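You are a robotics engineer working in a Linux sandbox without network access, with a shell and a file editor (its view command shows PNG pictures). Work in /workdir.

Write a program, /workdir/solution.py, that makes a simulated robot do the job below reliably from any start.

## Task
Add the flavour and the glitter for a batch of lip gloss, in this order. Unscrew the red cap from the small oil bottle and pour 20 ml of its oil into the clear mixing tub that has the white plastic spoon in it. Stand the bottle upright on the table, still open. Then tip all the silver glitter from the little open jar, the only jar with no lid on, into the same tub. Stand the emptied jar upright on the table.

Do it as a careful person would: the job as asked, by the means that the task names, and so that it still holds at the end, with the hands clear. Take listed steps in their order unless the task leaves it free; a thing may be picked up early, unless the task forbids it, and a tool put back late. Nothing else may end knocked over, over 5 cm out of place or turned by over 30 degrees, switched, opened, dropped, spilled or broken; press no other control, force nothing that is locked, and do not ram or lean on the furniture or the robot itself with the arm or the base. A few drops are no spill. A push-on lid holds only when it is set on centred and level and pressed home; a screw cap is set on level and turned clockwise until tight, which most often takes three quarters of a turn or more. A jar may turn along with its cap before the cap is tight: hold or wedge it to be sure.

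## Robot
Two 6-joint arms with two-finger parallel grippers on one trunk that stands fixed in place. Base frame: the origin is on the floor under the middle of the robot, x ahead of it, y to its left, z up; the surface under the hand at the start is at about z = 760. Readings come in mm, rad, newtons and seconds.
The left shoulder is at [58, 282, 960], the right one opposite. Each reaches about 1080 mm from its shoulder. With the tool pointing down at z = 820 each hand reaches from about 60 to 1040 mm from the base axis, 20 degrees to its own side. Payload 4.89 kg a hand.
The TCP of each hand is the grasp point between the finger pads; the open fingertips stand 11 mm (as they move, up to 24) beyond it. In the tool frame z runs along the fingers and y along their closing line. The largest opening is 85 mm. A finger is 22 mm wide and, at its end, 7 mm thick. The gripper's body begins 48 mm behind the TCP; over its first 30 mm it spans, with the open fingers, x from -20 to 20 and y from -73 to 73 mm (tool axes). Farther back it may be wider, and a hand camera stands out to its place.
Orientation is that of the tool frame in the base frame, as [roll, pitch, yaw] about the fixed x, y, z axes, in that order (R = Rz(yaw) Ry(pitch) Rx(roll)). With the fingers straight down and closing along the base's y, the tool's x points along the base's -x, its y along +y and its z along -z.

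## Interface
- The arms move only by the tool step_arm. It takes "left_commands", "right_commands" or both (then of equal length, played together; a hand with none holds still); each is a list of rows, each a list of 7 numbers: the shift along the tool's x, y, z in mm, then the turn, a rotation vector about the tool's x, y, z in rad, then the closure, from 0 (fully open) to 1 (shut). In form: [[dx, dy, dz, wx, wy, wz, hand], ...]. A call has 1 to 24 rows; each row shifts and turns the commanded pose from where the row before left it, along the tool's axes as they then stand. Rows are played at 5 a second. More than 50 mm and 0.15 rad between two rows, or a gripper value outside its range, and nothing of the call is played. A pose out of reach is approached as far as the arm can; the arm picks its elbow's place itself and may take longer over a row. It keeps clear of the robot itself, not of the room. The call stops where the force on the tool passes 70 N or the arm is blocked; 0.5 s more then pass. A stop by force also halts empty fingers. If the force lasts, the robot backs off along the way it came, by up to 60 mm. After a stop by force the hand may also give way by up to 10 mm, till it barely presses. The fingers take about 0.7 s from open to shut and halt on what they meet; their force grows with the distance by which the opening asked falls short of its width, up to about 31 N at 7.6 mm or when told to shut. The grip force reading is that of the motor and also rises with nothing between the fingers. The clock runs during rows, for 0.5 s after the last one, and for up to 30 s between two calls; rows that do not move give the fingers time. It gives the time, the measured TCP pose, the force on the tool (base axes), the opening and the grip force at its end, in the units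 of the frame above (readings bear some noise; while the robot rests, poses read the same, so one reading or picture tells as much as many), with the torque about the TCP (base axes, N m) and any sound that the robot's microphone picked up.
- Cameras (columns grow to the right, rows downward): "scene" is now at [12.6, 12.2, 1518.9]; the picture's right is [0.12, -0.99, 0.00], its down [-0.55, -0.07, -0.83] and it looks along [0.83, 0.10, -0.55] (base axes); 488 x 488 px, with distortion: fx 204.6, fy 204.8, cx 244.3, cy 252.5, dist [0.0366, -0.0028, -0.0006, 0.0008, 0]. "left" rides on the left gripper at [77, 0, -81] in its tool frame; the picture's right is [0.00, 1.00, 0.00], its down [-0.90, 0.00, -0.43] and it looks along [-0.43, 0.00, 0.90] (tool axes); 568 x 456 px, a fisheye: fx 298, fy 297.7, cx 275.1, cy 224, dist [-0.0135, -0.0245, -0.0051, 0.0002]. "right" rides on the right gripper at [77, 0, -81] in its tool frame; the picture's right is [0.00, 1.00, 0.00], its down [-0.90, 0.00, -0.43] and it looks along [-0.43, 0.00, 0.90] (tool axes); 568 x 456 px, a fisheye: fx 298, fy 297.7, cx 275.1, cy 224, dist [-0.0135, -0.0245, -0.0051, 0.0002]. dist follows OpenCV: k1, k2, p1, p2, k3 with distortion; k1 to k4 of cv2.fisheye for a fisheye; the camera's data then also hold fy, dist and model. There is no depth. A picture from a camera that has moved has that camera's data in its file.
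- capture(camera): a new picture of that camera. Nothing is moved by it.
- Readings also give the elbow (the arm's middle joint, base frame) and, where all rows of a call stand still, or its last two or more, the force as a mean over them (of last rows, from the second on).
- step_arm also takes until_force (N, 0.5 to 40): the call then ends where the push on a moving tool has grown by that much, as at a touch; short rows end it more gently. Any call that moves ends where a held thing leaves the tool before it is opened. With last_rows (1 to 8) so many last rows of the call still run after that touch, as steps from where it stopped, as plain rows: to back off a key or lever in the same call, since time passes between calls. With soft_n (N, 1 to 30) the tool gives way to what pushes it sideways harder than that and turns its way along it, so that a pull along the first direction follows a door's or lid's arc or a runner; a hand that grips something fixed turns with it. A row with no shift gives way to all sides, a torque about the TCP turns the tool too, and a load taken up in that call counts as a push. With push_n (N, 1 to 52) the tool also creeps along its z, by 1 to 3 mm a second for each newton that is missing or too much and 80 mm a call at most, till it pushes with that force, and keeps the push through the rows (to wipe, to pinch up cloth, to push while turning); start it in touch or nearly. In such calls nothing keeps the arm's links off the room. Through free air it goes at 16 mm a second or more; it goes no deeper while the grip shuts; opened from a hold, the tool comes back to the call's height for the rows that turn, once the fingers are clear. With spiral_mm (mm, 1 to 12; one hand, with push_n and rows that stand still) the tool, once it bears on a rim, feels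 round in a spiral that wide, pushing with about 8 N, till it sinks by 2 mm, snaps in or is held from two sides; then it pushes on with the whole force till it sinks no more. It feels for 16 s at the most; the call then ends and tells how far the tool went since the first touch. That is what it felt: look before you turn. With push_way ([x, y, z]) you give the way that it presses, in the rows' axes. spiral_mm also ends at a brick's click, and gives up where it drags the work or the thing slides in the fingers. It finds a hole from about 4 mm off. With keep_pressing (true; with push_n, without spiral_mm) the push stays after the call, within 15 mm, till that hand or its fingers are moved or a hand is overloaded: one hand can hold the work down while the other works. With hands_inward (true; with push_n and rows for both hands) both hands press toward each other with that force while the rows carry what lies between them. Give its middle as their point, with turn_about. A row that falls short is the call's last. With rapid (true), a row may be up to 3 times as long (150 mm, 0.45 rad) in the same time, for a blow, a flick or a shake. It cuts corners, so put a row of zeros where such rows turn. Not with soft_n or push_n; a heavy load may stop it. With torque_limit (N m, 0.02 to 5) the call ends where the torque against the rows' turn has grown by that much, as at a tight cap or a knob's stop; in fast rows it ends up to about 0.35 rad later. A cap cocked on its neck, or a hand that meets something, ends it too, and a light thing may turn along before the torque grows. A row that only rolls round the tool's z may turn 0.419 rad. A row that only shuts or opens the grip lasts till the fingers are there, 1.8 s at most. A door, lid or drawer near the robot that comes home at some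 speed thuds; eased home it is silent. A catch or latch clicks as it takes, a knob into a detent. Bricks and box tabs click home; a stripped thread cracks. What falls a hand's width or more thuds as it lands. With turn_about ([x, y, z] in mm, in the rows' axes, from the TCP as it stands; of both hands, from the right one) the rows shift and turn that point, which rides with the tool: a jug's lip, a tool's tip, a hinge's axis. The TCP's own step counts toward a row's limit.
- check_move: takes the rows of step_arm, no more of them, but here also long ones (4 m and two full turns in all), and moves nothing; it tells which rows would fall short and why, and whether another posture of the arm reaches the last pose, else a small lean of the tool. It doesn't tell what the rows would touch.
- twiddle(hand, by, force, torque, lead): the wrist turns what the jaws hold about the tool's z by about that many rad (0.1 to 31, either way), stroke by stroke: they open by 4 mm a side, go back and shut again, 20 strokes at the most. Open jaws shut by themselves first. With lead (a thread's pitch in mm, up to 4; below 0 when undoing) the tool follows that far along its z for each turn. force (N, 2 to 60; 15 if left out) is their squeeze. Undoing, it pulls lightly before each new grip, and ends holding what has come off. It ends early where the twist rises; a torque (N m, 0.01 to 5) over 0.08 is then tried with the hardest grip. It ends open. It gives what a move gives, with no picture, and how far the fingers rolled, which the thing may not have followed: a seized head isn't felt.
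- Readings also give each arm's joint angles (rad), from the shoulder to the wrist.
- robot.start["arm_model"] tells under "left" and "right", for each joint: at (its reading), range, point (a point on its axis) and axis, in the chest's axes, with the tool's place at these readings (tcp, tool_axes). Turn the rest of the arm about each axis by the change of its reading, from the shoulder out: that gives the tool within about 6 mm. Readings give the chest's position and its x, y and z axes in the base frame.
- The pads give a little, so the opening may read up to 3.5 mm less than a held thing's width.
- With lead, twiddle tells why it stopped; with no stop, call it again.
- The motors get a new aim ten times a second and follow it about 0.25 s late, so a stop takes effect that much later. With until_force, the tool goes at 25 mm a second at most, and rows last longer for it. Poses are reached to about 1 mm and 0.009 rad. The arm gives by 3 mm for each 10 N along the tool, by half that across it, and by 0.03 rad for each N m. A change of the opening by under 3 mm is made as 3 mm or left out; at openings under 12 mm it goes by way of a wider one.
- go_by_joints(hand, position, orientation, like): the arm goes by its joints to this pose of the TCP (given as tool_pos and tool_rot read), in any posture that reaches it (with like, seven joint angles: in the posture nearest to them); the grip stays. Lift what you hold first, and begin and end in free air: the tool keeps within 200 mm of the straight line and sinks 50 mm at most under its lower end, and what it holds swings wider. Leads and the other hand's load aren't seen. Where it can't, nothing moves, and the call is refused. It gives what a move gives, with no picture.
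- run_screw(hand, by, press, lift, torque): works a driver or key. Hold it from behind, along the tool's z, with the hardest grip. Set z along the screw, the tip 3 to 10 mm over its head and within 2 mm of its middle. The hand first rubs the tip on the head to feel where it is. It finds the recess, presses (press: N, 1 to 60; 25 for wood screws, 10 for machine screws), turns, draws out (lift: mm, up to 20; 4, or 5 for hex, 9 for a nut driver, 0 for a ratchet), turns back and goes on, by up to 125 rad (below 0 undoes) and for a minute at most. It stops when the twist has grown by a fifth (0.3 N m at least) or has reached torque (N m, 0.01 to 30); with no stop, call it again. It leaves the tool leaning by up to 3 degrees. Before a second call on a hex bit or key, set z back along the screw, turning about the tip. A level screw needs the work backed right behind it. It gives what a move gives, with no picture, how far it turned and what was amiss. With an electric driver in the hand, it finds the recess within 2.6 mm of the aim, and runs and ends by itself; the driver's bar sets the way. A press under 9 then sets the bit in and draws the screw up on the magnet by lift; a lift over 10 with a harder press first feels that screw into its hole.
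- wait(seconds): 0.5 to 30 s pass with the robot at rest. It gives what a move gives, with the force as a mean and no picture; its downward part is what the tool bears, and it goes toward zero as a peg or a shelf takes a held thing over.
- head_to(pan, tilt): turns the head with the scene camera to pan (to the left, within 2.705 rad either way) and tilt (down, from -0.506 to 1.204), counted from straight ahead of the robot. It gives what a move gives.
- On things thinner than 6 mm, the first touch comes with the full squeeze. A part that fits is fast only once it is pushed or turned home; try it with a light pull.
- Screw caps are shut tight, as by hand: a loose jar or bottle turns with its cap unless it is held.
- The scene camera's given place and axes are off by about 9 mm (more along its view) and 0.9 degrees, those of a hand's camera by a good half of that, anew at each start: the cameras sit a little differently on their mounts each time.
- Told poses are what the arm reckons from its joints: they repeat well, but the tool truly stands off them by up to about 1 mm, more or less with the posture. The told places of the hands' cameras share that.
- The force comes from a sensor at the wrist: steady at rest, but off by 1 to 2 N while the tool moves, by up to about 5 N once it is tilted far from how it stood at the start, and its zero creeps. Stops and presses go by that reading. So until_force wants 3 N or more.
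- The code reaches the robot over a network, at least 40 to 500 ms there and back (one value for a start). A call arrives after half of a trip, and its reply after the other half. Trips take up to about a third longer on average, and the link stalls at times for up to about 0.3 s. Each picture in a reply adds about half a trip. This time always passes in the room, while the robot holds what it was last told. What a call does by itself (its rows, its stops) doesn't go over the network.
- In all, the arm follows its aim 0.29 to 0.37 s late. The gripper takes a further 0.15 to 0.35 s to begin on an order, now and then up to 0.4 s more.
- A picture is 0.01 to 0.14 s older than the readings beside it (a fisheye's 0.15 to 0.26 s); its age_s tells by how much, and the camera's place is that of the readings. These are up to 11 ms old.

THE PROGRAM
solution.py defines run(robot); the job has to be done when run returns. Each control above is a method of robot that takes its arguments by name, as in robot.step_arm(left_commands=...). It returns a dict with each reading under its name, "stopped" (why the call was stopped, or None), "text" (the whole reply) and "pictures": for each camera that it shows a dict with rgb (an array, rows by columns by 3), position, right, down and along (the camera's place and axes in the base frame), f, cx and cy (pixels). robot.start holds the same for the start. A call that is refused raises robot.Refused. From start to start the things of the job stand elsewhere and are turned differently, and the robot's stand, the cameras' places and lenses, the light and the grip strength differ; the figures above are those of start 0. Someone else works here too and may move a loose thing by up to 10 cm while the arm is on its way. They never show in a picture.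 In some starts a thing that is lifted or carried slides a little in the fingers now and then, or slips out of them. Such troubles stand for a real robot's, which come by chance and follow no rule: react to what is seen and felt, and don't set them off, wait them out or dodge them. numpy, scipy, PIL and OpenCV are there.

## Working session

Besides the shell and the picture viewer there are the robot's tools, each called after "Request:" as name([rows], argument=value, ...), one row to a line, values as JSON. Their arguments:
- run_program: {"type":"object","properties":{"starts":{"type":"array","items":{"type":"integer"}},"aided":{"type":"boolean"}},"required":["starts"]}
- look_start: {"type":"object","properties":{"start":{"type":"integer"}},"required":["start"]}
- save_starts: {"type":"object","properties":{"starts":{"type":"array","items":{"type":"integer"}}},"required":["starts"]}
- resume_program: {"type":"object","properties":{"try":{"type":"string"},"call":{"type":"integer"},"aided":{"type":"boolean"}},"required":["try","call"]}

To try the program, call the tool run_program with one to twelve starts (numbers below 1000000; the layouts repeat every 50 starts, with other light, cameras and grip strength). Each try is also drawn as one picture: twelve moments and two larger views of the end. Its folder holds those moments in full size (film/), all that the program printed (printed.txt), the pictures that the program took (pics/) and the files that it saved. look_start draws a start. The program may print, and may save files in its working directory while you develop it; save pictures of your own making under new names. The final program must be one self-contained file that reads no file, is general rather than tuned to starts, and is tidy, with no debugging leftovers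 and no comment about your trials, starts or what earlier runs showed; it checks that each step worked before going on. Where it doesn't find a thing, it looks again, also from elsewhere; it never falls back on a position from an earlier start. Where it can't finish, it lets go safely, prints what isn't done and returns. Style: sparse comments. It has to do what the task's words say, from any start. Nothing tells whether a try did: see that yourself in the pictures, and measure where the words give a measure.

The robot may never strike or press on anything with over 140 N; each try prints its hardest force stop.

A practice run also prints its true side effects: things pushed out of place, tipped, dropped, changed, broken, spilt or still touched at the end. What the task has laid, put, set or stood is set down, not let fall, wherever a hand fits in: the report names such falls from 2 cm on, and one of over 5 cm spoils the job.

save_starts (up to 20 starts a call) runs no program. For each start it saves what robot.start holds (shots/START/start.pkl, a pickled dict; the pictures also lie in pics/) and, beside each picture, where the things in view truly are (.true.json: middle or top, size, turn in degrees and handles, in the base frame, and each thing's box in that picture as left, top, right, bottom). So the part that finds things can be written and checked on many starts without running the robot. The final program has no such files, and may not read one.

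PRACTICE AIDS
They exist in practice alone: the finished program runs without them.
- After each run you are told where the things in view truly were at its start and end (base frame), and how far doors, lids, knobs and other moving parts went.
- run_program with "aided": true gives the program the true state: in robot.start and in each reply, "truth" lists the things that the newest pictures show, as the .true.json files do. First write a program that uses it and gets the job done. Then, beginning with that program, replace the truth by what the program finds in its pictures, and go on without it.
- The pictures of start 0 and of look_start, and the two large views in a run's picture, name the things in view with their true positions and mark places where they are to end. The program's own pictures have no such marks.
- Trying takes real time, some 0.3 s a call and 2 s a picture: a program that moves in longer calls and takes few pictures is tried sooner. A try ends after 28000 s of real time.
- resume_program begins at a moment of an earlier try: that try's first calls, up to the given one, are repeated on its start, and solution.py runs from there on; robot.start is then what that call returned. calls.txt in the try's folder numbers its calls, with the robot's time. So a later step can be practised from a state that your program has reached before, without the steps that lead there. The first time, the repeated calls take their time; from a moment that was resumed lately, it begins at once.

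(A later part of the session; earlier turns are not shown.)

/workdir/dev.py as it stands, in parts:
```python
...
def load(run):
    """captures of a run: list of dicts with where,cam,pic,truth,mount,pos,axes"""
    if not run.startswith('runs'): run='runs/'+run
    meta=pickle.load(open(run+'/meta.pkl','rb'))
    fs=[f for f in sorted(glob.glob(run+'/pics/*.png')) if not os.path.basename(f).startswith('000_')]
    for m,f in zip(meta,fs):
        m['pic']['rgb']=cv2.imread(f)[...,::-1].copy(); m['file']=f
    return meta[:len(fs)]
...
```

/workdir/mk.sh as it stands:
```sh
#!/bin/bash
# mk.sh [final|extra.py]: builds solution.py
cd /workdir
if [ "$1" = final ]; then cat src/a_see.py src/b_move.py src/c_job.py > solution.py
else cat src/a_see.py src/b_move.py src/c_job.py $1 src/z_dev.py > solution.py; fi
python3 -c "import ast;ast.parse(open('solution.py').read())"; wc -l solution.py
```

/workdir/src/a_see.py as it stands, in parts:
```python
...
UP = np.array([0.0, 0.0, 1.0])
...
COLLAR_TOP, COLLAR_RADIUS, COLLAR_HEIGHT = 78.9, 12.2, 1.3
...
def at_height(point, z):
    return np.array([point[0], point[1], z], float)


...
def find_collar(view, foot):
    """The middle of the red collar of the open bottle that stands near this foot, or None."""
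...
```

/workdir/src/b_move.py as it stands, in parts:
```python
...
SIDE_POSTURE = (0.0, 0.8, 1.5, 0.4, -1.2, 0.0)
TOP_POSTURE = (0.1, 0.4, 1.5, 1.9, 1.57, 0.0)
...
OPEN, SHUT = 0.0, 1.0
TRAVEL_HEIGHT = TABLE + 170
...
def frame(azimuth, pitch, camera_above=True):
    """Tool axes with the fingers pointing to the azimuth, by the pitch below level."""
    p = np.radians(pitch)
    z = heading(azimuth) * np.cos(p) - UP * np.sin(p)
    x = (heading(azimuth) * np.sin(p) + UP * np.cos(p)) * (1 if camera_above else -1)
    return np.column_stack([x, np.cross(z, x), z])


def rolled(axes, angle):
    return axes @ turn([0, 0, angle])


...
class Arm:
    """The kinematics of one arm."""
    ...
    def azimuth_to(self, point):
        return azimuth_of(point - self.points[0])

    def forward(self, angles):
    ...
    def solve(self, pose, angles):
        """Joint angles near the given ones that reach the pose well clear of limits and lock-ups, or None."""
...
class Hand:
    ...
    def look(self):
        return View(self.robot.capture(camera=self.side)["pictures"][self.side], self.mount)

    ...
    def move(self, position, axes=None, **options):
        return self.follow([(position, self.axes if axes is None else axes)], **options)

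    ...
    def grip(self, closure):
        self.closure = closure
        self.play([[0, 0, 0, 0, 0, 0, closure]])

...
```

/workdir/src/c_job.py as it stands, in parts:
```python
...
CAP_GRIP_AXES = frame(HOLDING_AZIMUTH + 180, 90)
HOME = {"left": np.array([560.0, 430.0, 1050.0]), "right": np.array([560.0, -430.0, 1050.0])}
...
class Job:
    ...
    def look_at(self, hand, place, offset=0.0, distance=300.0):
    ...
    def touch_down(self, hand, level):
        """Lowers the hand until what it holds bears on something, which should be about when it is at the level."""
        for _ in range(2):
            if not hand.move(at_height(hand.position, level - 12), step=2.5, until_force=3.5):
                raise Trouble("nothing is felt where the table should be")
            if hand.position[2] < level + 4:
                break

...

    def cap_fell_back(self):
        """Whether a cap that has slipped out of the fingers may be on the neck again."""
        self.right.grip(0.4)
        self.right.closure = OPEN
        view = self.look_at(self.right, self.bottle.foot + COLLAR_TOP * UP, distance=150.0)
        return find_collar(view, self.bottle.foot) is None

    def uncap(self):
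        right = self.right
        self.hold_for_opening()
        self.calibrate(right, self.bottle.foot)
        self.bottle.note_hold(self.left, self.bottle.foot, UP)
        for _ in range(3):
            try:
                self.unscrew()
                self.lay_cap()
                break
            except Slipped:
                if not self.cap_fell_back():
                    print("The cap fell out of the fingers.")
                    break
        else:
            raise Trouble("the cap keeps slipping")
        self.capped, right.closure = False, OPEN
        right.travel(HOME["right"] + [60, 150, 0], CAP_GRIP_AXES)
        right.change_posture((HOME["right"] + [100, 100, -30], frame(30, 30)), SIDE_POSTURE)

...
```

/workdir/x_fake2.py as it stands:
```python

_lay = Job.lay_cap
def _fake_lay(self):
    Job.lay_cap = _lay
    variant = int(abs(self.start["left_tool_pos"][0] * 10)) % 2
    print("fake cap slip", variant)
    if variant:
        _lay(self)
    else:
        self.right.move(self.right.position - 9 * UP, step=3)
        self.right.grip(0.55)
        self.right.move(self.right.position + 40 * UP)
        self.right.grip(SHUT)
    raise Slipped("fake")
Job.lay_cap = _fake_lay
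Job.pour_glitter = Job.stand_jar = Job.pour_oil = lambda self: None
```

View /workdir/pics/capslip.png

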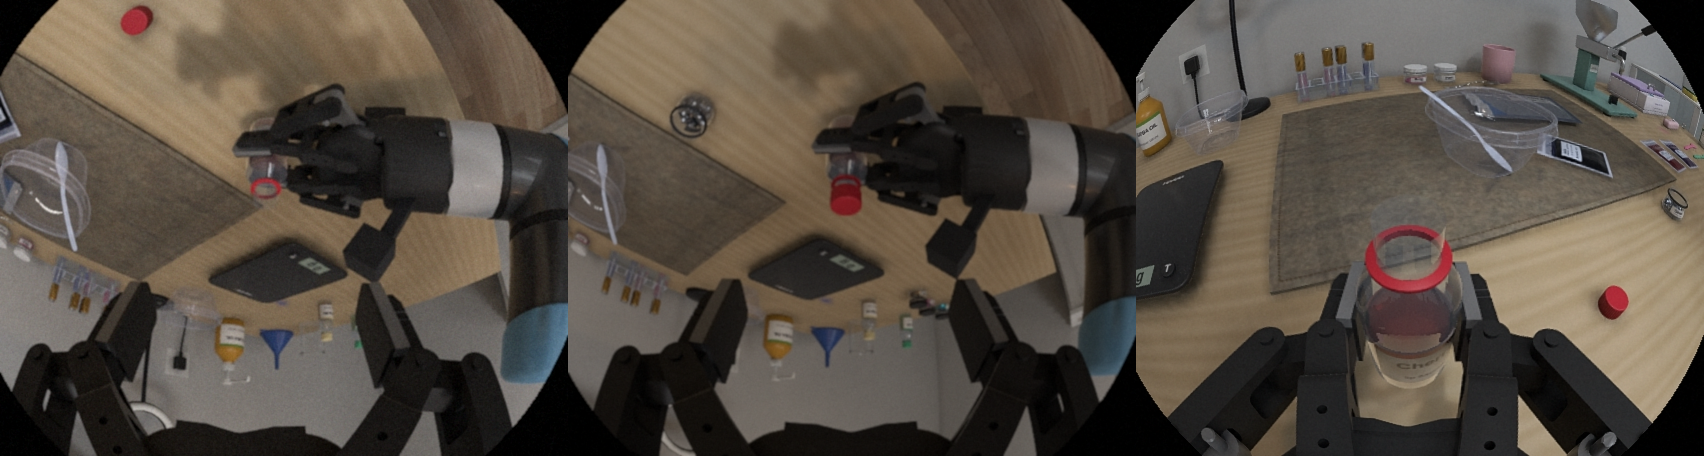

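```bash
cd /workdir && python3 - <<'EOF'
def sub(path, old, new):
    s = open(path).read()
    assert s.count(old) == 1, (path, old[:60], s.count(old))
    open(path, 'w').write(s.replace(old, new))
C = 'src/c_job.py'
sub(C, '''    def cap_fell_back(self):
        """Whether a cap that has slipped out of the fingers may be on the neck again."""
        self.right.grip(0.4)
        self.right.closure = OPEN
        view = self.look_at(self.right, self.bottle.foot + COLLAR_TOP * UP, distance=150.0)
        return find_collar(view, self.bottle.foot) is None

''', '')
sub(C, '''            except Slipped:
                if not self.cap_fell_back():
                    print("The cap fell out of the fingers.")
                    break
''', '''            except Slipped:
                print("The cap slipped out of the fingers.")
                right.grip(0.4)
                right.move(at_height(right.position, TRAVEL_HEIGHT))
                if find_collar(self.left.look(), self.bottle.foot) is not None:
                    break
''')
sub(C, "at_height(hand.position, level - 12)", "at_height(hand.position, level - 25)")
EOF
./mk.sh x_fake2.py
```

```text
1193 solution.py
```

Request:
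run_program(starts=[2,6,9], aided=true)

```text
start 2: the program ran to its end; ended at 129 s after 84 calls; force stops 0; side effects: none; picture: runs/021_start2/film.png
truly, at the start (base frame, mm): cherry oil bottle middle [640.0, 288.0, 806.0], turned -58.0 degrees; mixing tub middle [860.0, 50.0, 799.0], turned -76.0 degrees; work table top [875.0, 0.0, 760.0], turned -90.0 degrees; glitter jar middle [691.0, -179.0, 776.0], turned -131.0 degrees; lid middle [640.0, 288.0, 849.0], turned -58.0 degrees; lid middle [600.0, -300.0, 764.0], turned -90.0 degrees
truly, at the end (base frame, mm): cherry oil bottle middle [693.0, 266.0, 806.0], turned -59.0 degrees; mixing tub middle [860.0, 50.0, 799.0], turned -76.0 degrees; work table top [875.0, 0.0, 760.0], turned -90.0 degrees; glitter jar middle [691.0, -179.0, 776.0], turned -131.0 degrees; lid middle [600.0, -300.0, 764.0], turned -90.0 degrees; kitchen scale tare button middle [774.0, 405.0, 779.0], slid to -0.0 (shut 0.0, open 2.0); pigment pouch middle [808.0, -488.0, 763.0], turned -93.0 degrees; pigment pouch middle [811.0, -381.0, 763.0], turned -86.0 degrees; kitchen scale middle [860.0, 460.0, 769.0], turned -90.0 degrees; purple pouch zip middle [850.0, -490.0, 763.0], turned to -0.0 degrees (shut 0.0, open 70.0); red pouch zip middle [852.0, -378.0, 763.0], turned to -0.0 degrees (shut 0.0, open 70.0); mini spatula middle [780.0, -657.0, 763.0], turned -95.0 degrees; lid middle [780.0, 700.0, 791.0], turned -87.0 degrees; glitter jar middle [780.0, 700.0, 776.0], turned -87.0 degrees; lid middle [890.0, 660.0, 849.0], turned -81.0 degrees
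truly, parts that move: kitchen scale tare button slides from 0 (shut) to 2 (open) mm: -0 at the start, -0 to -0 on the way, -0 at the end; blue pouch zip turns from 0 (shut) to 70 (open) degrees: -0 at the start, -0 to -0 on the way, -0 at the end; purple pouch zip turns from 0 (shut) to 70 (open) degrees: -0 at the start, -0 to -0 on the way, -0 at the end; red pouch zip turns from 0 (shut) to 70 (open) degrees: -0 at the start, -0 to -0 on the way, -0 at the end
fake cap slip 1
The cap slipped out of the fingers.
Done.
t 129.0 weights None None tilt None

start 6: the program ran to its end; ended at 193 s after 139 calls; force stops 0; side effects: none; picture: runs/021_start6/film.png
truly, at the start (base frame, mm): cherry oil bottle middle [801.0, -38.0, 806.0], turned 178.0 degrees; mixing tub middle [960.0, 0.0, 799.0], turned -76.0 degrees; work table top [975.0, -50.0, 760.0], turned -90.0 degrees; glitter jar middle [741.0, 28.0, 776.0], turned 156.0 degrees; lid middle [700.0, -350.0, 764.0], turned -90.0 degrees; lid middle [801.0, -38.0, 849.0], turned 178.0 degrees
truly, at the end (base frame, mm): cherry oil bottle middle [650.0, 278.0, 806.0], turned -146.0 degrees; mixing tub middle [960.0, 0.0, 799.0], turned -76.0 degrees; work table top [975.0, -50.0, 760.0], turned -90.0 degrees; glitter jar middle [741.0, 28.0, 776.0], turned 156.0 degrees; lid middle [700.0, -350.0, 764.0], turned -90.0 degrees; kitchen scale tare button middle [874.0, 355.0, 779.0], slid to -0.0 (shut 0.0, open 2.0); pigment pouch middle [911.0, -431.0, 763.0], turned -86.0 degrees
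truly, parts that move: kitchen scale tare button slides from 0 (shut) to 2 (open) mm: -0 at the start, -0 to -0 on the way, -0 at the end; blue pouch zip turns from 0 (shut) to 70 (open) degrees: -0 at the start, -0 to -0 on the way, -0 at the end; red pouch zip turns from 0 (shut) to 70 (open) degrees: -0 at the start, -0 to -0 on the way, -0 at the end; purple pouch zip turns from 0 (shut) to 70 (open) degrees: -0 at the start, -0 to -0 on the way, -0 at the end
fake cap slip 0
The cap slipped out of the fingers.
Done.
t 193.1 weights None None tilt None

start 9: the program ran to its end; ended at 124 s after 84 calls; force stops 0; side effects: none; picture: runs/021_start9/film.png
truly, at the start (base frame, mm): cherry oil bottle middle [530.0, -65.0, 806.0], turned -82.0 degrees; mixing tub middle [860.0, 0.0, 799.0], turned -76.0 degrees; work table top [875.0, -50.0, 760.0], turned -90.0 degrees; glitter jar middle [602.0, -241.0, 776.0], turned -119.0 degrees; lid middle [530.0, -65.0, 849.0], turned -82.0 degrees; lid middle [600.0, -350.0, 764.0], turned -90.0 degrees; kitchen scale tare button middle [774.0, 355.0, 779.0], slid to -0.0 (shut 0.0, open 2.0)
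truly, at the end (base frame, mm): cherry oil bottle middle [652.0, 277.0, 806.0], turned -50.0 degrees; mixing tub middle [860.0, 0.0, 799.0], turned -76.0 degrees; work table top [875.0, -50.0, 760.0], turned -90.0 degrees; glitter jar middle [602.0, -241.0, 776.0], turned -119.0 degrees; lid middle [600.0, -350.0, 764.0], turned -90.0 degrees; kitchen scale tare button middle [774.0, 355.0, 779.0], slid to -0.0 (shut 0.0, open 2.0); pigment pouch middle [811.0, -431.0, 763.0], turned -86.0 degrees; pigment pouch middle [808.0, -538.0, 763.0], turned -93.0 degrees; lid middle [780.0, 650.0, 791.0], turned -87.0 degrees; kitchen scale middle [860.0, 410.0, 769.0], turned -90.0 degrees; red pouch zip middle [852.0, -428.0, 763.0], turned to -0.0 degrees (shut 0.0, open 70.0); glitter jar middle [780.0, 650.0, 776.0], turned -87.0 degrees; purple pouch zip middle [850.0, -540.0, 763.0], turned to -0.0 degrees (shut 0.0, open 70.0); lid middle [890.0, 610.0, 849.0], turned -81.0 degrees
truly, parts that move: kitchen scale tare button slides from 0 (shut) to 2 (open) mm: -0 at the start, -0 to -0 on the way, -0 at the end; blue pouch zip turns from 0 (shut) to 70 (open) degrees: -0 at the start, -0 to -0 on the way, -0 at the end; red pouch zip turns from 0 (shut) to 70 (open) degrees: -0 at the start, -0 to -0 on the way, -0 at the end; purple pouch zip turns from 0 (shut) to 70 (open) degrees: -0 at the start, -0 to -0 on the way, -0 at the end
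fake cap slip 1
The cap slipped out of the fingers.
Done.
t 123.9 weights None None tilt None
```

```bash
cd /workdir && ./mk.sh && mkdir -p bak/021 && cp src/* bak/021/
```

```text
1177 solution.py
```

Request:
run_program(starts=[107,213,314,415,516,617,718,819,920,1021,1122,1223])

```text
start 107: the program ran to its end; ended at 264 s after 156 calls; force stops 0; side effects: none; picture: runs/022_start107/film.png
truly, at the start (base frame, mm): cherry oil bottle middle [698.0, 225.0, 806.0], turned -10.0 degrees; mixing tub middle [960.0, 50.0, 799.0], turned -76.0 degrees; work table top [975.0, 0.0, 760.0], turned -90.0 degrees; glitter jar middle [713.0, -207.0, 776.0], turned -77.0 degrees; lid middle [698.0, 225.0, 849.0], turned -10.0 degrees
truly, at the end (base frame, mm): cherry oil bottle middle [651.0, 278.0, 806.0], turned -23.0 degrees; mixing tub middle [960.0, 50.0, 799.0], turned -76.0 degrees; work table top [975.0, 0.0, 760.0], turned -90.0 degrees; glitter jar middle [691.0, -167.0, 776.0], turned -78.0 degrees; lid middle [700.0, -300.0, 764.0], turned -90.0 degrees; kitchen scale tare button middle [874.0, 405.0, 779.0], slid to -0.0 (shut 0.0, open 2.0); pigment pouch middle [908.0, -488.0, 763.0], turned -93.0 degrees
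truly, parts that move: kitchen scale tare button slides from 0 (shut) to 2 (open) mm: -0 at the start, -0 to -0 on the way, -0 at the end; blue pouch zip turns from 0 (shut) to 70 (open) degrees: -0 at the start, -0 to -0 on the way, -0 at the end; red pouch zip turns from 0 (shut) to 70 (open) degrees: -0 at the start, -0 to -0 on the way, -0 at the end; purple pouch zip turns from 0 (shut) to 70 (open) degrees: -0 at the start, -0 to -0 on the way, -0 at the end; oil pump slides from 0 (shut) to 13 (open) mm: -0 at the start, -0 to -0 on the way, -0 at the end
Oil poured: 19 g by the scale, about 21 ml.
Done.
t 263.4 weights 52 33 tilt 91.96774193548387

start 213: the program ran to its end; ended at 238 s after 158 calls; force stops 0; side effects: none; picture: runs/022_start213/film.png
truly, at the start (base frame, mm): cherry oil bottle middle [588.0, 161.0, 806.0], turned 128.0 degrees; mixing tub middle [910.0, 0.0, 799.0], turned -76.0 degrees; work table top [925.0, -50.0, 760.0], turned -90.0 degrees; glitter jar middle [715.0, -239.0, 776.0], turned -55.0 degrees; lid middle [588.0, 161.0, 849.0], turned 128.0 degrees; lid middle [650.0, -350.0, 764.0], turned -90.0 degrees; kitchen scale tare button middle [824.0, 355.0, 779.0], slid to -0.0 (shut 0.0, open 2.0)
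truly, at the end (base frame, mm): cherry oil bottle middle [651.0, 278.0, 806.0], turned 133.0 degrees; mixing tub middle [910.0, 0.0, 799.0], turned -76.0 degrees; work table top [925.0, -50.0, 760.0], turned -90.0 degrees; glitter jar middle [729.0, -195.0, 776.0], turned -51.0 degrees; lid middle [650.0, -350.0, 764.0], turned -90.0 degrees; kitchen scale tare button middle [824.0, 355.0, 779.0], slid to -0.0 (shut 0.0, open 2.0); pigment pouch middle [861.0, -431.0, 763.0], turned -86.0 degrees; pigment pouch middle [858.0, -538.0, 763.0], turned -93.0 degrees; glitter jar middle [830.0, 650.0, 776.0], turned -87.0 degrees; kitchen scale middle [910.0, 410.0, 769.0], turned -90.0 degrees; red pouch zip middle [902.0, -428.0, 763.0], turned to -0.0 degrees (shut 0.0, open 70.0)
truly, parts that move: kitchen scale tare button slides from 0 (shut) to 2 (open) mm: -0 at the start, -0 to -0 on the way, -0 at the end; blue pouch zip turns from 0 (shut) to 70 (open) degrees: -0 at the start, -0 to -0 on the way, -0 at the end; red pouch zip turns from 0 (shut) to 70 (open) degrees: -0 at the start, -0 to -0 on the way, -0 at the end; purple pouch zip turns from 0 (shut) to 70 (open) degrees: -0 at the start, -0 to -0 on the way, -0 at the end; oil pump slides from 0 (shut) to 13 (open) mm: -0 at the start, -0 to -0 on the way, -0 at the end
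Oil poured: 20 g by the scale, about 22 ml.
Done.
t 237.8 weights 49 29 tilt 94.05

start 314: the program ran to its end; ended at 278 s after 195 calls; force stops 0; side effects: none; picture: runs/022_start314/film.png
truly, at the start (base frame, mm): cherry oil bottle middle [648.0, -18.0, 806.0], turned 179.0 degrees; mixing tub middle [860.0, 0.0, 799.0], turned -76.0 degrees; work table top [875.0, -50.0, 760.0], turned -90.0 degrees; glitter jar middle [570.0, 52.0, 776.0], turned 145.0 degrees; lid middle [648.0, -18.0, 849.0], turned 179.0 degrees; kitchen scale tare button middle [774.0, 355.0, 779.0], slid to -0.0 (shut 0.0, open 2.0); lid middle [600.0, -350.0, 764.0], turned -90.0 degrees; kitchen scale middle [860.0, 410.0, 769.0], turned -90.0 degrees; plastic spoon middle [863.0, 31.0, 805.0], turned -137.0 degrees
truly, at the end (base frame, mm): cherry oil bottle middle [650.0, 278.0, 806.0], turned 147.0 degrees; mixing tub middle [860.0, 0.0, 799.0], turned -76.0 degrees; work table top [875.0, -50.0, 760.0], turned -90.0 degrees; glitter jar middle [566.0, 104.0, 776.0], turned 147.0 degrees; lid middle [600.0, -350.0, 764.0], turned -90.0 degrees; kitchen scale tare button middle [774.0, 355.0, 779.0], slid to -0.0 (shut 0.0, open 2.0); pigment pouch middle [811.0, -431.0, 763.0], turned -86.0 degrees; pigment pouch middle [808.0, -538.0, 763.0], turned -93.0 degrees; lid middle [780.0, 650.0, 791.0], turned -87.0 degrees; kitchen scale middle [860.0, 410.0, 769.0], turned -90.0 degrees; red pouch zip middle [853.0, -428.0, 763.0], turned to -0.0 degrees (shut 0.0, open 70.0); purple pouch zip middle [850.0, -540.0, 763.0], turned to -0.0 degrees (shut 0.0, open 70.0); lid middle [890.0, 610.0, 849.0], turned -81.0 degrees
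truly, parts that move: kitchen scale tare button slides from 0 (shut) to 2 (open) mm: -0 at the start, -0 to -0 on the way, -0 at the end; blue pouch zip turns from 0 (shut) to 70 (open) degrees: -0 at the start, -0 to -0 on the way, -0 at the end; red pouch zip turns from 0 (shut) to 70 (open) degrees: -0 at the start, -0 to -0 on the way, -0 at the end; purple pouch zip turns from 0 (shut) to 70 (open) degrees: -0 at the start, -0 to -0 on the way, -0 at the end
Oil poured: 19 g by the scale, about 21 ml.
Trying again: the right hand lost what it held.
Done.
t 277.7 weights 51 32 tilt 92.61290322580646

start 415: the program ran to its end; ended at 270 s after 158 calls; force stops 0; side effects: none; picture: runs/022_start415/film.png
truly, at the start (base frame, mm): cherry oil bottle middle [902.0, 286.0, 806.0], turned 16.0 degrees; mixing tub middle [960.0, 0.0, 799.0], turned -76.0 degrees; work table top [975.0, -50.0, 760.0], turned -90.0 degrees; glitter jar middle [783.0, -265.0, 776.0], turned -69.0 degrees
truly, at the end (base frame, mm): cherry oil bottle middle [650.0, 278.0, 806.0], turned 1.0 degrees; mixing tub middle [960.0, 0.0, 799.0], turned -76.0 degrees; work table top [975.0, -50.0, 760.0], turned -90.0 degrees; glitter jar middle [729.0, -249.0, 776.0], turned -67.0 degrees; lid middle [700.0, -350.0, 764.0], turned -90.0 degrees; kitchen scale tare button middle [874.0, 355.0, 779.0], slid to -0.0 (shut 0.0, open 2.0); pigment pouch middle [911.0, -431.0, 763.0], turned -86.0 degrees
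truly, parts that move: kitchen scale tare button slides from 0 (shut) to 2 (open) mm: -0 at the start, -0 to -0 on the way, -0 at the end; blue pouch zip turns from 0 (shut) to 70 (open) degrees: -0 at the start, -0 to -0 on the way, -0 at the end; red pouch zip turns from 0 (shut) to 70 (open) degrees: -0 at the start, -0 to -0 on the way, -0 at the end; purple pouch zip turns from 0 (shut) to 70 (open) degrees: -0 at the start, -0 to -0 on the way, -0 at the end; oil pump slides from 0 (shut) to 13 (open) mm: -0 at the start, -0 to -0 on the way, -0 at the end
Oil poured: 19 g by the scale, about 21 ml.
Done.
t 270.1 weights 50 31 tilt 93.3

start 516: the program ran to its end; ended at 25 s after 19 calls; force stops 0; side effects: none; picture: runs/022_start516/film.png
truly, at the start (base frame, mm): cherry oil bottle middle [707.0, 275.0, 806.0], turned 93.0 degrees; mixing tub middle [960.0, -50.0, 799.0], turned -76.0 degrees; glitter jar middle [750.0, -30.0, 776.0], turned 100.0 degrees; lid middle [707.0, 275.0, 849.0], turned 93.0 degrees
truly, at the end (base frame, mm): cherry oil bottle middle [707.0, 275.0, 806.0], turned 93.0 degrees; mixing tub middle [960.0, -50.0, 799.0], turned -76.0 degrees; work table top [975.0, -100.0, 760.0], turned -90.0 degrees; glitter jar middle [750.0, -30.0, 776.0], turned 100.0 degrees; lid middle [707.0, 275.0, 849.0], turned 93.0 degrees; lid middle [700.0, -400.0, 764.0], turned -90.0 degrees; kitchen scale tare button middle [874.0, 305.0, 779.0], slid to -0.0 (shut 0.0, open 2.0); lid middle [880.0, 600.0, 791.0], turned -87.0 degrees
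truly, parts that move: kitchen scale tare button slides from 0 (shut) to 2 (open) mm: -0 at the start, -0 to -0 on the way, -0 at the end; blue pouch zip turns from 0 (shut) to 70 (open) degrees: -0 at the start, -0 to -0 on the way, -0 at the end
Stopped: the left arm refused a move: it found no way there; nothing moved. Not done: find the things, unscrew the cap, pour 20 ml of oil, stand the bottle on the table, tip in the glitter, stand the jar on the table.
t 24.8 weights None None tilt None

start 617: the program ran to its end; ended at 293 s after 170 calls; force stops 0; side effects: none; picture: runs/022_start617/film.png
truly, at the start (base frame, mm): cherry oil bottle middle [648.0, 45.0, 806.0], turned -161.0 degrees; mixing tub middle [910.0, 0.0, 799.0], turned -76.0 degrees; work table top [925.0, -50.0, 760.0], turned -90.0 degrees; glitter jar middle [717.0, -108.0, 776.0], turned 29.0 degrees; lid middle [648.0, 45.0, 849.0], turned -161.0 degrees
truly, at the end (base frame, mm): cherry oil bottle middle [648.0, 277.0, 806.0], turned -153.0 degrees; mixing tub middle [910.0, 0.0, 799.0], turned -76.0 degrees; work table top [925.0, -50.0, 760.0], turned -90.0 degrees; glitter jar middle [668.0, -94.0, 776.0], turned 38.0 degrees; lid middle [650.0, -350.0, 764.0], turned -90.0 degrees; kitchen scale tare button middle [824.0, 355.0, 779.0], slid to -0.0 (shut 0.0, open 2.0); pigment pouch middle [861.0, -431.0, 763.0], turned -86.0 degrees; pigment pouch middle [858.0, -538.0, 763.0], turned -93.0 degrees; glitter jar middle [830.0, 650.0, 776.0], turned -87.0 degrees; kitchen scale middle [910.0, 410.0, 769.0], turned -90.0 degrees; red pouch zip middle [902.0, -428.0, 763.0], turned to -0.0 degrees (shut 0.0, open 70.0)
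truly, parts that move: kitchen scale tare button slides from 0 (shut) to 2 (open) mm: -0 at the start, -0 to -0 on the way, -0 at the end; blue pouch zip turns from 0 (shut) to 70 (open) degrees: -0 at the start, -0 to -0 on the way, -0 at the end; red pouch zip turns from 0 (shut) to 70 (open) degrees: -0 at the start, -0 to -0 on the way, -0 at the end; purple pouch zip turns from 0 (shut) to 70 (open) degrees: -0 at the start, -0 to -0 on the way, -0 at the end; oil pump slides from 0 (shut) to 13 (open) mm: -0 at the start, -0 to -0 on the way, -0 at the end
Trying again: the left hand lost what it held.
Oil poured: 19 g by the scale, about 21 ml.
Done.
t 292.8 weights 52 33 tilt 91.96774193548387

start 718: the program ran to its end; ended at 258 s after 184 calls; force stops 0; side effects: none; picture: runs/022_start718/film.png
truly, at the start (base frame, mm): cherry oil bottle middle [825.0, 327.0, 806.0], turned -86.0 degrees; mixing tub middle [910.0, 50.0, 799.0], turned -76.0 degrees; work table top [925.0, 0.0, 760.0], turned -90.0 degrees; glitter jar middle [641.0, 37.0, 776.0], turned 171.0 degrees; lid middle [650.0, -300.0, 764.0], turned -90.0 degrees
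truly, at the end (base frame, mm): cherry oil bottle middle [652.0, 278.0, 806.0], turned -107.0 degrees; mixing tub middle [910.0, 50.0, 799.0], turned -76.0 degrees; work table top [925.0, 0.0, 760.0], turned -90.0 degrees; glitter jar middle [670.0, 91.0, 776.0], turned 176.0 degrees; lid middle [650.0, -300.0, 764.0], turned -90.0 degrees; kitchen scale tare button middle [824.0, 405.0, 779.0], slid to -0.0 (shut 0.0, open 2.0); pigment pouch middle [858.0, -488.0, 763.0], turned -93.0 degrees; pigment pouch middle [861.0, -381.0, 763.0], turned -86.0 degrees; kitchen scale middle [910.0, 460.0, 769.0], turned -90.0 degrees; purple pouch zip middle [900.0, -490.0, 763.0], turned to -0.0 degrees (shut 0.0, open 70.0); red pouch zip middle [902.0, -378.0, 763.0], turned to -0.0 degrees (shut 0.0, open 70.0)
truly, parts that move: kitchen scale tare button slides from 0 (shut) to 2 (open) mm: -0 at the start, -0 to -0 on the way, -0 at the end; blue pouch zip turns from 0 (shut) to 70 (open) degrees: -0 at the start, -0 to -0 on the way, -0 at the end; purple pouch zip turns from 0 (shut) to 70 (open) degrees: -0 at the start, -0 to -0 on the way, -0 at the end; red pouch zip turns from 0 (shut) to 70 (open) degrees: -0 at the start, -0 to -0 on the way, -0 at the end; oil pump slides from 0 (shut) to 13 (open) mm: -0 at the start, -0 to -0 on the way, -0 at the end
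Oil poured: 18 g by the scale, about 20 ml.
Trying again: the right hand lost what it held.
Trying again: the right hand lost what it held.
Done.
t 257.7 weights 50 32 tilt 93.3

start 819: the program ran to its end; ended at 294 s after 158 calls; force stops 0; side effects: none; picture: runs/022_start819/film.png
truly, at the start (base frame, mm): cherry oil bottle middle [597.0, -127.0, 806.0], turned -99.0 degrees; mixing tub middle [910.0, -50.0, 799.0], turned -76.0 degrees; work table top [925.0, -100.0, 760.0], turned -90.0 degrees; glitter jar middle [719.0, -250.0, 776.0], turned -174.0 degrees; lid middle [597.0, -127.0, 849.0], turned -99.0 degrees; lid middle [650.0, -400.0, 764.0], turned -90.0 degrees
truly, at the end (base frame, mm): cherry oil bottle middle [649.0, 278.0, 806.0], turned -68.0 degrees; mixing tub middle [910.0, -50.0, 799.0], turned -76.0 degrees; work table top [925.0, -100.0, 760.0], turned -90.0 degrees; glitter jar middle [747.0, -196.0, 776.0], turned -172.0 degrees; lid middle [650.0, -400.0, 764.0], turned -90.0 degrees; kitchen scale tare button middle [824.0, 305.0, 779.0], slid to -0.0 (shut 0.0, open 2.0); pigment pouch middle [861.0, -481.0, 763.0], turned -86.0 degrees; glitter jar middle [830.0, 600.0, 776.0], turned -87.0 degrees; pigment pouch middle [858.0, -588.0, 763.0], turned -93.0 degrees; lid middle [940.0, 560.0, 849.0], turned -81.0 degrees
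truly, parts that move: kitchen scale tare button slides from 0 (shut) to 2 (open) mm: -0 at the start, -0 to -0 on the way, -0 at the end; blue pouch zip turns from 0 (shut) to 70 (open) degrees: -0 at the start, -0 to -0 on the way, -0 at the end; red pouch zip turns from 0 (shut) to 70 (open) degrees: -0 at the start, -0 to -0 on the way, -0 at the end; purple pouch zip turns from 0 (shut) to 70 (open) degrees: -0 at the start, -0 to -0 on the way, -0 at the end; oil pump slides from 0 (shut) to 13 (open) mm: -0 at the start, -0 to -0 on the way, -0 at the end
Oil poured: 18 g by the scale, about 20 ml.
Done.
t 293.8 weights 49 31 tilt 94.05

start 920: the program ran to its end; ended at 259 s after 171 calls; force stops 0; side effects: none; picture: runs/022_start920/film.png
truly, at the start (base frame, mm): cherry oil bottle middle [728.0, 376.0, 806.0], turned 12.0 degrees; mixing tub middle [910.0, 0.0, 799.0], turned -76.0 degrees; work table top [925.0, -50.0, 760.0], turned -90.0 degrees; glitter jar middle [733.0, -51.0, 776.0], turned -165.0 degrees; lid middle [728.0, 376.0, 849.0], turned 12.0 degrees
truly, at the end (base frame, mm): cherry oil bottle middle [654.0, 278.0, 806.0], turned -3.0 degrees; mixing tub middle [910.0, 0.0, 799.0], turned -76.0 degrees; work table top [925.0, -50.0, 760.0], turned -90.0 degrees; glitter jar middle [721.0, -106.0, 776.0], turned -172.0 degrees; lid middle [650.0, -350.0, 764.0], turned -90.0 degrees; kitchen scale tare button middle [824.0, 355.0, 779.0], slid to -0.0 (shut 0.0, open 2.0); pigment pouch middle [861.0, -431.0, 763.0], turned -86.0 degrees; pigment pouch middle [858.0, -538.0, 763.0], turned -93.0 degrees; red pouch zip middle [903.0, -428.0, 763.0], turned to -0.0 degrees (shut 0.0, open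 70.0); kitchen scale middle [910.0, 410.0, 769.0], turned -90.0 degrees
truly, parts that move: kitchen scale tare button slides from 0 (shut) to 2 (open) mm: -0 at the start, -0 to -0 on the way, -0 at the end; blue pouch zip turns from 0 (shut) to 70 (open) degrees: -0 at the start, -0 to -0 on the way, -0 at the end; red pouch zip turns from 0 (shut) to 70 (open) degrees: -0 at the start, -0 to -0 on the way, -0 at the end; purple pouch zip turns from 0 (shut) to 70 (open) degrees: -0 at the start, -0 to -0 on the way, -0 at the end; oil pump slides from 0 (shut) to 13 (open) mm: -0 at the start, -0 to -0 on the way, -0 at the end
Trying again: the left hand lost what it held.
Oil poured: 19 g by the scale, about 21 ml.
Done.
t 259.0 weights 49 30 tilt 94.05

start 1021: the program ran to its end; ended at 274 s after 158 calls; force stops 0; side effects: none; picture: runs/022_start1021/film.png
truly, at the start (base frame, mm): cherry oil bottle middle [724.0, -50.0, 806.0], turned -164.0 degrees; mixing tub middle [960.0, 0.0, 799.0], turned -76.0 degrees; work table top [975.0, -50.0, 760.0], turned -90.0 degrees; glitter jar middle [631.0, 64.0, 776.0], turned 2.0 degrees; lid middle [724.0, -50.0, 849.0], turned -164.0 degrees
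truly, at the end (base frame, mm): cherry oil bottle middle [651.0, 277.0, 806.0], turned -165.0 degrees; mixing tub middle [960.0, 0.0, 799.0], turned -76.0 degrees; work table top [975.0, -50.0, 760.0], turned -90.0 degrees; glitter jar middle [681.0, 83.0, 776.0], turned 0.0 degrees; lid middle [700.0, -350.0, 764.0], turned -90.0 degrees; kitchen scale tare button middle [874.0, 355.0, 779.0], slid to -0.0 (shut 0.0, open 2.0); pigment pouch middle [911.0, -431.0, 763.0], turned -86.0 degrees
truly, parts that move: kitchen scale tare button slides from 0 (shut) to 2 (open) mm: -0 at the start, -0 to -0 on the way, -0 at the end; blue pouch zip turns from 0 (shut) to 70 (open) degrees: -0 at the start, -0 to -0 on the way, -0 at the end; red pouch zip turns from 0 (shut) to 70 (open) degrees: -0 at the start, -0 to -0 on the way, -0 at the end; purple pouch zip turns from 0 (shut) to 70 (open) degrees: -0 at the start, -0 to -0 on the way, -0 at the end; oil pump slides from 0 (shut) to 13 (open) mm: -0 at the start, -0 to -0 on the way, -0 at the end
Oil poured: 19 g by the scale, about 21 ml.
Done.
t 273.9 weights 51 32 tilt 92.61290322580646

start 1122: the program ran to its end; ended at 253 s after 171 calls; force stops 0; side effects: none; picture: runs/022_start1122/film.png
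truly, at the start (base frame, mm): cherry oil bottle middle [603.0, -56.0, 806.0], turned -12.0 degrees; mixing tub middle [860.0, -50.0, 799.0], turned -76.0 degrees; work table top [875.0, -100.0, 760.0], turned -90.0 degrees; glitter jar middle [669.0, -74.0, 776.0], turned -166.0 degrees; lid middle [603.0, -56.0, 849.0], turned -12.0 degrees
truly, at the end (base frame, mm): cherry oil bottle middle [651.0, 277.0, 806.0], turned 1.0 degrees; mixing tub middle [860.0, -50.0, 799.0], turned -76.0 degrees; work table top [875.0, -100.0, 760.0], turned -90.0 degrees; glitter jar middle [652.0, -130.0, 776.0], turned -171.0 degrees; lid middle [600.0, -400.0, 764.0], turned -90.0 degrees; kitchen scale tare button middle [774.0, 305.0, 779.0], slid to -0.0 (shut 0.0, open 2.0); lid middle [780.0, 600.0, 791.0], turned -87.0 degrees; pigment pouch middle [811.0, -481.0, 763.0], turned -86.0 degrees; glitter jar middle [780.0, 600.0, 776.0], turned -87.0 degrees; lid middle [890.0, 560.0, 849.0], turned -81.0 degrees; pigment pouch middle [808.0, -588.0, 763.0], turned -93.0 degrees; red pouch zip middle [853.0, -478.0, 763.0], turned to -0.0 degrees (shut 0.0, open 70.0); kitchen scale middle [860.0, 360.0, 769.0], turned -90.0 degrees; vanilla oil bottle middle [890.0, 560.0, 806.0], turned -81.0 degrees; purple pouch zip middle [850.0, -590.0, 763.0], turned to -0.0 degrees (shut 0.0, open 70.0)
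truly, parts that move: kitchen scale tare button slides from 0 (shut) to 2 (open) mm: -0 at the start, -0 to -0 on the way, -0 at the end; blue pouch zip turns from 0 (shut) to 70 (open) degrees: -0 at the start, -0 to -0 on the way, -0 at the end; red pouch zip turns from 0 (shut) to 70 (open) degrees: -0 at the start, -0 to -0 on the way, -0 at the end; purple pouch zip turns from 0 (shut) to 70 (open) degrees: -0 at the start, -0 to -0 on the way, -0 at the end; oil pump slides from 0 (shut) to 13 (open) mm: -0 at the start, -0 to -0 on the way, -0 at the end
Oil poured: 19 g by the scale, about 21 ml.
Trying again: the right hand lost what it held.
Done.
t 252.9 weights 49 30 tilt 94.05

start 1223: the program ran to its end; ended at 281 s after 158 calls; force stops 0; side effects: none; picture: runs/022_start1223/film.png
truly, at the start (base frame, mm): cherry oil bottle middle [626.0, 363.0, 806.0], turned 179.0 degrees; mixing tub middle [960.0, 0.0, 799.0], turned -76.0 degrees; work table top [975.0, -50.0, 760.0], turned -90.0 degrees; glitter jar middle [626.0, -236.0, 776.0], turned 9.0 degrees; lid middle [626.0, 363.0, 849.0], turned 179.0 degrees
truly, at the end (base frame, mm): cherry oil bottle middle [652.0, 278.0, 806.0], turned 179.0 degrees; mixing tub middle [960.0, 0.0, 799.0], turned -76.0 degrees; work table top [975.0, -50.0, 760.0], turned -90.0 degrees; glitter jar middle [619.0, -190.0, 776.0], turned 15.0 degrees; lid middle [700.0, -350.0, 764.0], turned -90.0 degrees; kitchen scale tare button middle [874.0, 355.0, 779.0], slid to -0.0 (shut 0.0, open 2.0)
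truly, parts that move: kitchen scale tare button slides from 0 (shut) to 2 (open) mm: -0 at the start, -0 to -0 on the way, -0 at the end; blue pouch zip turns from 0 (shut) to 70 (open) degrees: -0 at the start, -0 to -0 on the way, -0 at the end; red pouch zip turns from 0 (shut) to 70 (open) degrees: -0 at the start, -0 to -0 on the way, -0 at the end; purple pouch zip turns from 0 (shut) to 70 (open) degrees: -0 at the start, -0 to -0 on the way, -0 at the end; oil pump slides from 0 (shut) to 13 (open) mm: -0 at the start, -0 to -0 on the way, -0 at the end
Oil poured: 18 g by the scale, about 20 ml.
Done.
t 280.4 weights 50 32 tilt 93.3
```

```bash
cd /workdir && grep -a -v "^     =" runs/022_start516/log.txt | cut -c1-200; tail -8 runs/022_start516/calls.txt | cut -c1-400; for s in 314 617 718 920 1122; do echo == $s; grep -a -v "^     =\|PIC" runs/022_start$s/log.txt | grep -a -B1 -A1 "left the tool" | cut -c1-190; done
```

```text
2.4 l survey>search>look_at>travel n7 [699.9, 388.1, 1020.0] w85.3 F[0.1, 0.5, -0.4] 
  PIC 1 left survey>search>look_at {}
4.9 r survey>search>look_at>travel n6 [765.2, -67.1, 1070.2] w85.3 F[-1.1, 0.7, 1.5] 
  PIC 2 right survey>search>look_at {}
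11.5 r survey>park>travel n10 [559.4, -430.5, 1050.3] w85.3 F[0.2, -0.4, 0.0] 
14.0 l survey>calibrate>sight_cap>travel n9 [667.9, 282.4, 978.1] w85.3 F[-0.4, 0.4, -0.2] 
  PIC 3 left survey>calibrate>sight_cap {}
16.0 l survey>calibrate>sight_cap>roll n4 [667.7, 282.0, 978.3] w85.3 F[-0.5, 0.3, 0.2] 
  PIC 4 left survey>calibrate>sight_cap {}
17.9 l survey>calibrate>sight_cap>roll n4 [667.8, 282.1, 978.1] w85.3 F[-0.5, 0.4, -0.1] 
  PIC 5 left survey>calibrate>sight_cap {}
19.2 l survey>calibrate>sight_cap>move n2 [688.5, 279.3, 898.0] w85.3 F[-0.2, 0.7, 0.7] 
  PIC 6 left survey>calibrate>sight_cap {}
20.9 l survey>move n3 [688.1, 279.8, 1029.5] w85.3 F[-0.4, 0.2, -0.3] 
21.9 r let_go>park>travel n1 [559.8, -429.3, 1049.7] w85.3 F[-0.6, -0.1, 1.0] 
24.8 l let_go>park>travel n11 [559.5, 430.7, 1049.9] w85.3 F[0.3, -0.1, 0.2] 
11 16.1 s capture
12 17.9 s step_arm
13 18.0 s capture
14 19.2 s step_arm
15 19.4 s capture
16 20.9 s step_arm
17 21.9 s step_arm
18 24.8 s step_arm
== 314
225.3 l pour_glitter>come_over_tub>watch_tub>look_at>travel n8 [772.7, 171.9, 990.1] w85.2 F[-0.7, 0.9, -0.3] 
227.5 r pour_glitter>come_over_tub>travel n12 [570.6, 47.9, 928.4] w6.4 F[0.9, 0.3, 0.5] stopped in row 5 (right hand): the held thing left the tool; the commanded pose is now the measured o
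229.2 r pour_glitter>come_over_tub>take>grip n1 [570.6, 47.9, 928.5] w85.2 F[0.6, 0.4, 0.3] 
== 617
147.6 r pour_oil>come_over_tub>watch_tub>look_at>travel n5 [811.0, -191.0, 954.4] w85.2 F[0.5, -0.3, -0.9] 
150.2 l pour_oil>come_over_tub>travel n14 [912.6, 378.7, 929.5] w0.0 F[-1.0, 0.1, -2.0] stopped in row 4 (left hand): the held thing left the tool; the commanded pose is now the measured one
152.1 l pour_oil>come_over_tub>take>grip n1 [912.5, 378.9, 929.6] w85.2 F[-1.0, 0.1, -2.2] 
== 718
195.0 l pour_glitter>come_over_tub>watch_tub>look_at>travel n8 [809.1, 215.8, 989.9] w84.8 F[0.7, -3.0, -1.0] 
197.1 r pour_glitter>come_over_tub>travel n11 [638.9, 33.9, 927.8] w0.0 F[-1.4, 0.5, -3.1] stopped in row 5 (right hand): the held thing left the tool; the commanded pose is now the measured
199.0 r pour_glitter>come_over_tub>take>grip n1 [638.8, 33.9, 927.7] w85.1 F[-1.3, 0.5, -2.7] 
--
206.8 l pour_glitter>come_over_tub>watch_tub>look_at>travel n1 [809.9, 209.4, 991.4] w84.8 F[0.7, -2.9, -0.4] 
208.7 r pour_glitter>come_over_tub>travel n11 [639.6, 38.9, 922.4] w0.0 F[-1.1, 1.1, -2.6] stopped in row 4 (right hand): the held thing left the tool; the commanded pose is now the measured
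210.5 r pour_glitter>come_over_tub>take>grip n1 [639.6, 38.9, 922.5] w85.1 F[-1.4, 1.1, -2.7] 
== 920
129.7 r pour_oil>come_over_tub>watch_tub>look_at>travel n5 [806.2, -187.9, 954.8] w85.3 F[2.5, -1.3, 1.5] 
131.8 l pour_oil>come_over_tub>travel n13 [910.9, 363.0, 929.9] w5.9 F[0.6, -1.5, -0.1] stopped in row 5 (left hand): the held thing left the tool; the commanded pose is now the measured one
133.6 l pour_oil>come_over_tub>take>grip n1 [911.0, 362.4, 929.8] w85.3 F[0.5, -1.5, -0.5] 
== 1122
199.8 l pour_glitter>come_over_tub>watch_tub>look_at>travel n9 [779.2, 124.3, 990.0] w85.1 F[-0.3, 0.7, 0.1] 
202.1 r pour_glitter>come_over_tub>travel n10 [683.2, -74.2, 930.2] w0.0 F[2.2, -2.2, 5.3] stopped in row 5 (right hand): the held thing left the tool; the commanded pose is now the measured
203.8 r pour_glitter>come_over_tub>take>grip n1 [683.6, -74.2, 930.1] w85.1 F[1.7, -2.5, 4.9] 
```

```bash
cd /workdir && cat > t23.py <<'EOF'
import pickle, glob, re, numpy as np
exec(open('src/a_see.py').read() + open('src/b_move.py').read() + open('src/c_job.py').read())
np.set_printoptions(precision=2, suppress=True, linewidth=200)
st = pickle.load(open('shots/16/start.pkl', 'rb'))
def metric(arm, a, b):
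    P = np.array([arm.forward(a + (b - a) * t)[0] for t in np.linspace(0, 1, 41)])
    p, q = P[0], P[-1]; d = q - p
    t = np.clip((P - p) @ d / (d @ d), 0, 1)
    return np.linalg.norm(P - p - t[:, None] * d, axis=1).max(), min(p[2], q[2]) - P[:, 2].min()
if __name__ == '__main__':
    arm = Arm(st['arm_model']['left'], np.array(st['chest position']))
    print(arm.limits.T)
    goal = (HOME['left'] + [100, -100, -30], frame(-20, 25))
    b = arm.solve(goal, SIDE_POSTURE); print('goal', b)
    for x, y in [(707, 275), (698, 225), (640, 288), (728, 376), (695, 348), (902, 286), (530, -65), (753, -6), (626, 363)]:
        top = np.array([x, y, 856.0]); az = arm.azimuth_to(top)
        a = np.array(TOP_POSTURE)
        for r in (0, 0.6, 1.3):
            ax = rolled(frame(az, 70, False), r)
            a = arm.solve((at_height(top - 45 * ax[:, 2], 1030), ax), a)
        print((x, y), a, np.round(metric(arm, a, b)))
    arm = Arm(st['arm_model']['right'], np.array(st['chest position']))
    a = arm.solve((HOME['right'] + [60, 150, 0], CAP_GRIP_AXES), TOP_POSTURE)
    b = arm.solve((HOME['right'] + [100, 100, -30], frame(30, 30)), SIDE_POSTURE)
    print('right', a, b, metric(arm, a, b))
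EOF
python3 t23.py; grep -a -h "change_posture" runs/022_*/log.txt | head -4 | cut -c1-150
```

```text
[[-2.91 -1.6   0.09 -1.09 -2.91 -2.99]
 [ 2.91  1.89  2.8   4.7   2.91  2.99]]
goal [-0.31  0.16  1.86 -0.08 -0.98 -0.32]
(707, 275) [-0.02  0.22  1.75  2.31  1.49 -1.53] [205.  18.]
(698, 225) [ 0.06  0.23  1.73  2.3   1.49 -1.52] [187.  18.]
(640, 288) [-0.05  0.06  1.93  2.33  1.48 -1.56] [195.  17.]
(728, 376) [-0.17  0.23  1.73  2.3   1.49 -1.52] [193.  18.]
(695, 348) [-0.14  0.16  1.81  2.32  1.49 -1.54] [209.  18.]
(902, 286) [-0.02  0.67  1.09  2.1   1.51 -1.47] [200.  15.]
(530, -65) [ 0.57  0.25  1.71  2.3   1.49 -1.52] [102.  18.]
(753, -6) [ 0.36  0.57  1.25  2.16  1.51 -1.48] [164.  16.]
(626, 363) [-0.19 -0.    1.99  2.33  1.47 -1.57] [219.  16.]
right [0.01 0.19 1.6  1.79 1.57 0.45] [-0.36  0.25  1.73 -0.33 -0.84 -0.55] (np.float64(178.87026233822067), np.float64(0.0))
28.3 l survey>change_posture n0 [660.4, 330.5, 1020.1] w85.1 F[3.1, 2.5, -1.5] 
121.3 r uncap>change_posture n0 [660.3, -330.4, 1019.9] w85.1 F[0.0, -0.6, 3.3] 
27.2 l survey>change_posture n0 [660.3, 329.4, 1020.4] w85.2 F[-7.1, 1.1, 3.5] 
116.7 r uncap>change_posture n0 [660.7, -329.6, 1020.1] w85.2 F[1.6, 0.6, 2.8] 
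```

```bash
cd /workdir && cat > t24.py <<'EOF'
from t23 import *
for side, s in (('left', 1), ('right', -1)):
    arm = Arm(st['arm_model'][side], np.array(st['chest position']))
    starts = []
    if side == 'left':
        for x, y in [(707, 275), (626, 363), (902, 286), (530, -65), (800, -40), (600, -130), (850, 380)]:
            top = np.array([x, y, 856.0]); az = arm.azimuth_to(top); a = np.array(TOP_POSTURE)
            for r in (0, 0.6, 1.3):
                ax = rolled(frame(az, 70, False), r)
                a = arm.solve((at_height(top - 45 * ax[:, 2], 1030), ax), a)
            starts.append(a)
    else:
        starts = [arm.solve((HOME['right'] + [60, 150, 0], CAP_GRIP_AXES), TOP_POSTURE)]
    res = []
    for x in (560, 660, 760):
        for y in (100, 200, 330, 430, 550):
            for z in (1020, 1100):
                for az in (-40, -20, 0, 20, 40):
                    for p in (25, 40):
                        b = arm.solve((np.array([x, s * y, z], float), frame(s * az, p)), SIDE_POSTURE)
                        if b is None or b[4] > 0: continue
                        m = np.array([metric(arm, a, b) for a in starts])
                        res.append((round(m[:, 0].max()), round(m[:, 1].max()), x, s * y, z, s * az, p, m[:, 0].round()))
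    res.sort(key=lambda r: r[0])
    print(side)
    for r in res[:12]: print(r)
EOF
time python3 t24.py
```

```text
left
(134, 42, 560, 550, 1020, -20, 25, array([133., 125., 112.,  84.,  77.,  84., 134.]))
(135, 37, 560, 550, 1100, -20, 25, array([134., 128., 116.,  90.,  85.,  89., 135.]))
(147, 33, 560, 330, 1100, -40, 25, array([147., 141., 114., 117., 116., 112., 103.]))
(148, 42, 660, 430, 1020, -40, 25, array([143., 140., 143.,  90., 111.,  93., 148.]))
(150, 38, 660, 430, 1100, -40, 25, array([147., 150., 144.,  87., 114.,  92., 145.]))
(150, 46, 760, 550, 1020, -40, 25, array([ 86., 112., 149., 106., 101.,  90., 150.]))
(150, 29, 760, 550, 1020, -20, 25, array([ 88., 126., 149., 118.,  92., 105., 150.]))
(151, 30, 560, 550, 1020, -20, 40, array([132., 126., 132., 124., 110., 124., 151.]))
(152, 38, 560, 330, 1020, -40, 25, array([152., 146., 119., 116., 111., 109., 114.]))
(153, 29, 560, 550, 1100, -20, 40, array([136., 138., 136., 131., 118., 129., 153.]))
(158, 33, 660, 550, 1020, -20, 25, array([112., 105., 141.,  98.,  84.,  92., 158.]))
(160, 54, 660, 550, 1020, -40, 25, array([126., 109., 144.,  90., 100.,  83., 160.]))
right
(94, 0, 660, -550, 1020, 20, 25, array([94.]))
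(101, 0, 660, -550, 1020, 40, 25, array([101.]))
(107, 0, 760, -430, 1020, 40, 25, array([107.]))
(108, 0, 760, -550, 1020, 40, 25, array([108.]))
(113, 0, 660, -550, 1020, 0, 25, array([113.]))
(113, 0, 760, -550, 1020, 20, 25, array([113.]))
(118, 0, 560, -550, 1020, 0, 25, array([118.]))
(118, 0, 660, -550, 1020, 20, 40, array([118.]))
(119, 0, 560, -550, 1020, 20, 25, array([119.]))
(120, 0, 560, -550, 1020, 20, 40, array([120.]))
(120, 13, 660, -550, 1100, 20, 25, array([120.]))
(123, 0, 660, -430, 1020, 40, 25, array([123.]))
real	0m25.489s
user	0m25.542s
sys	0m0.168s
```

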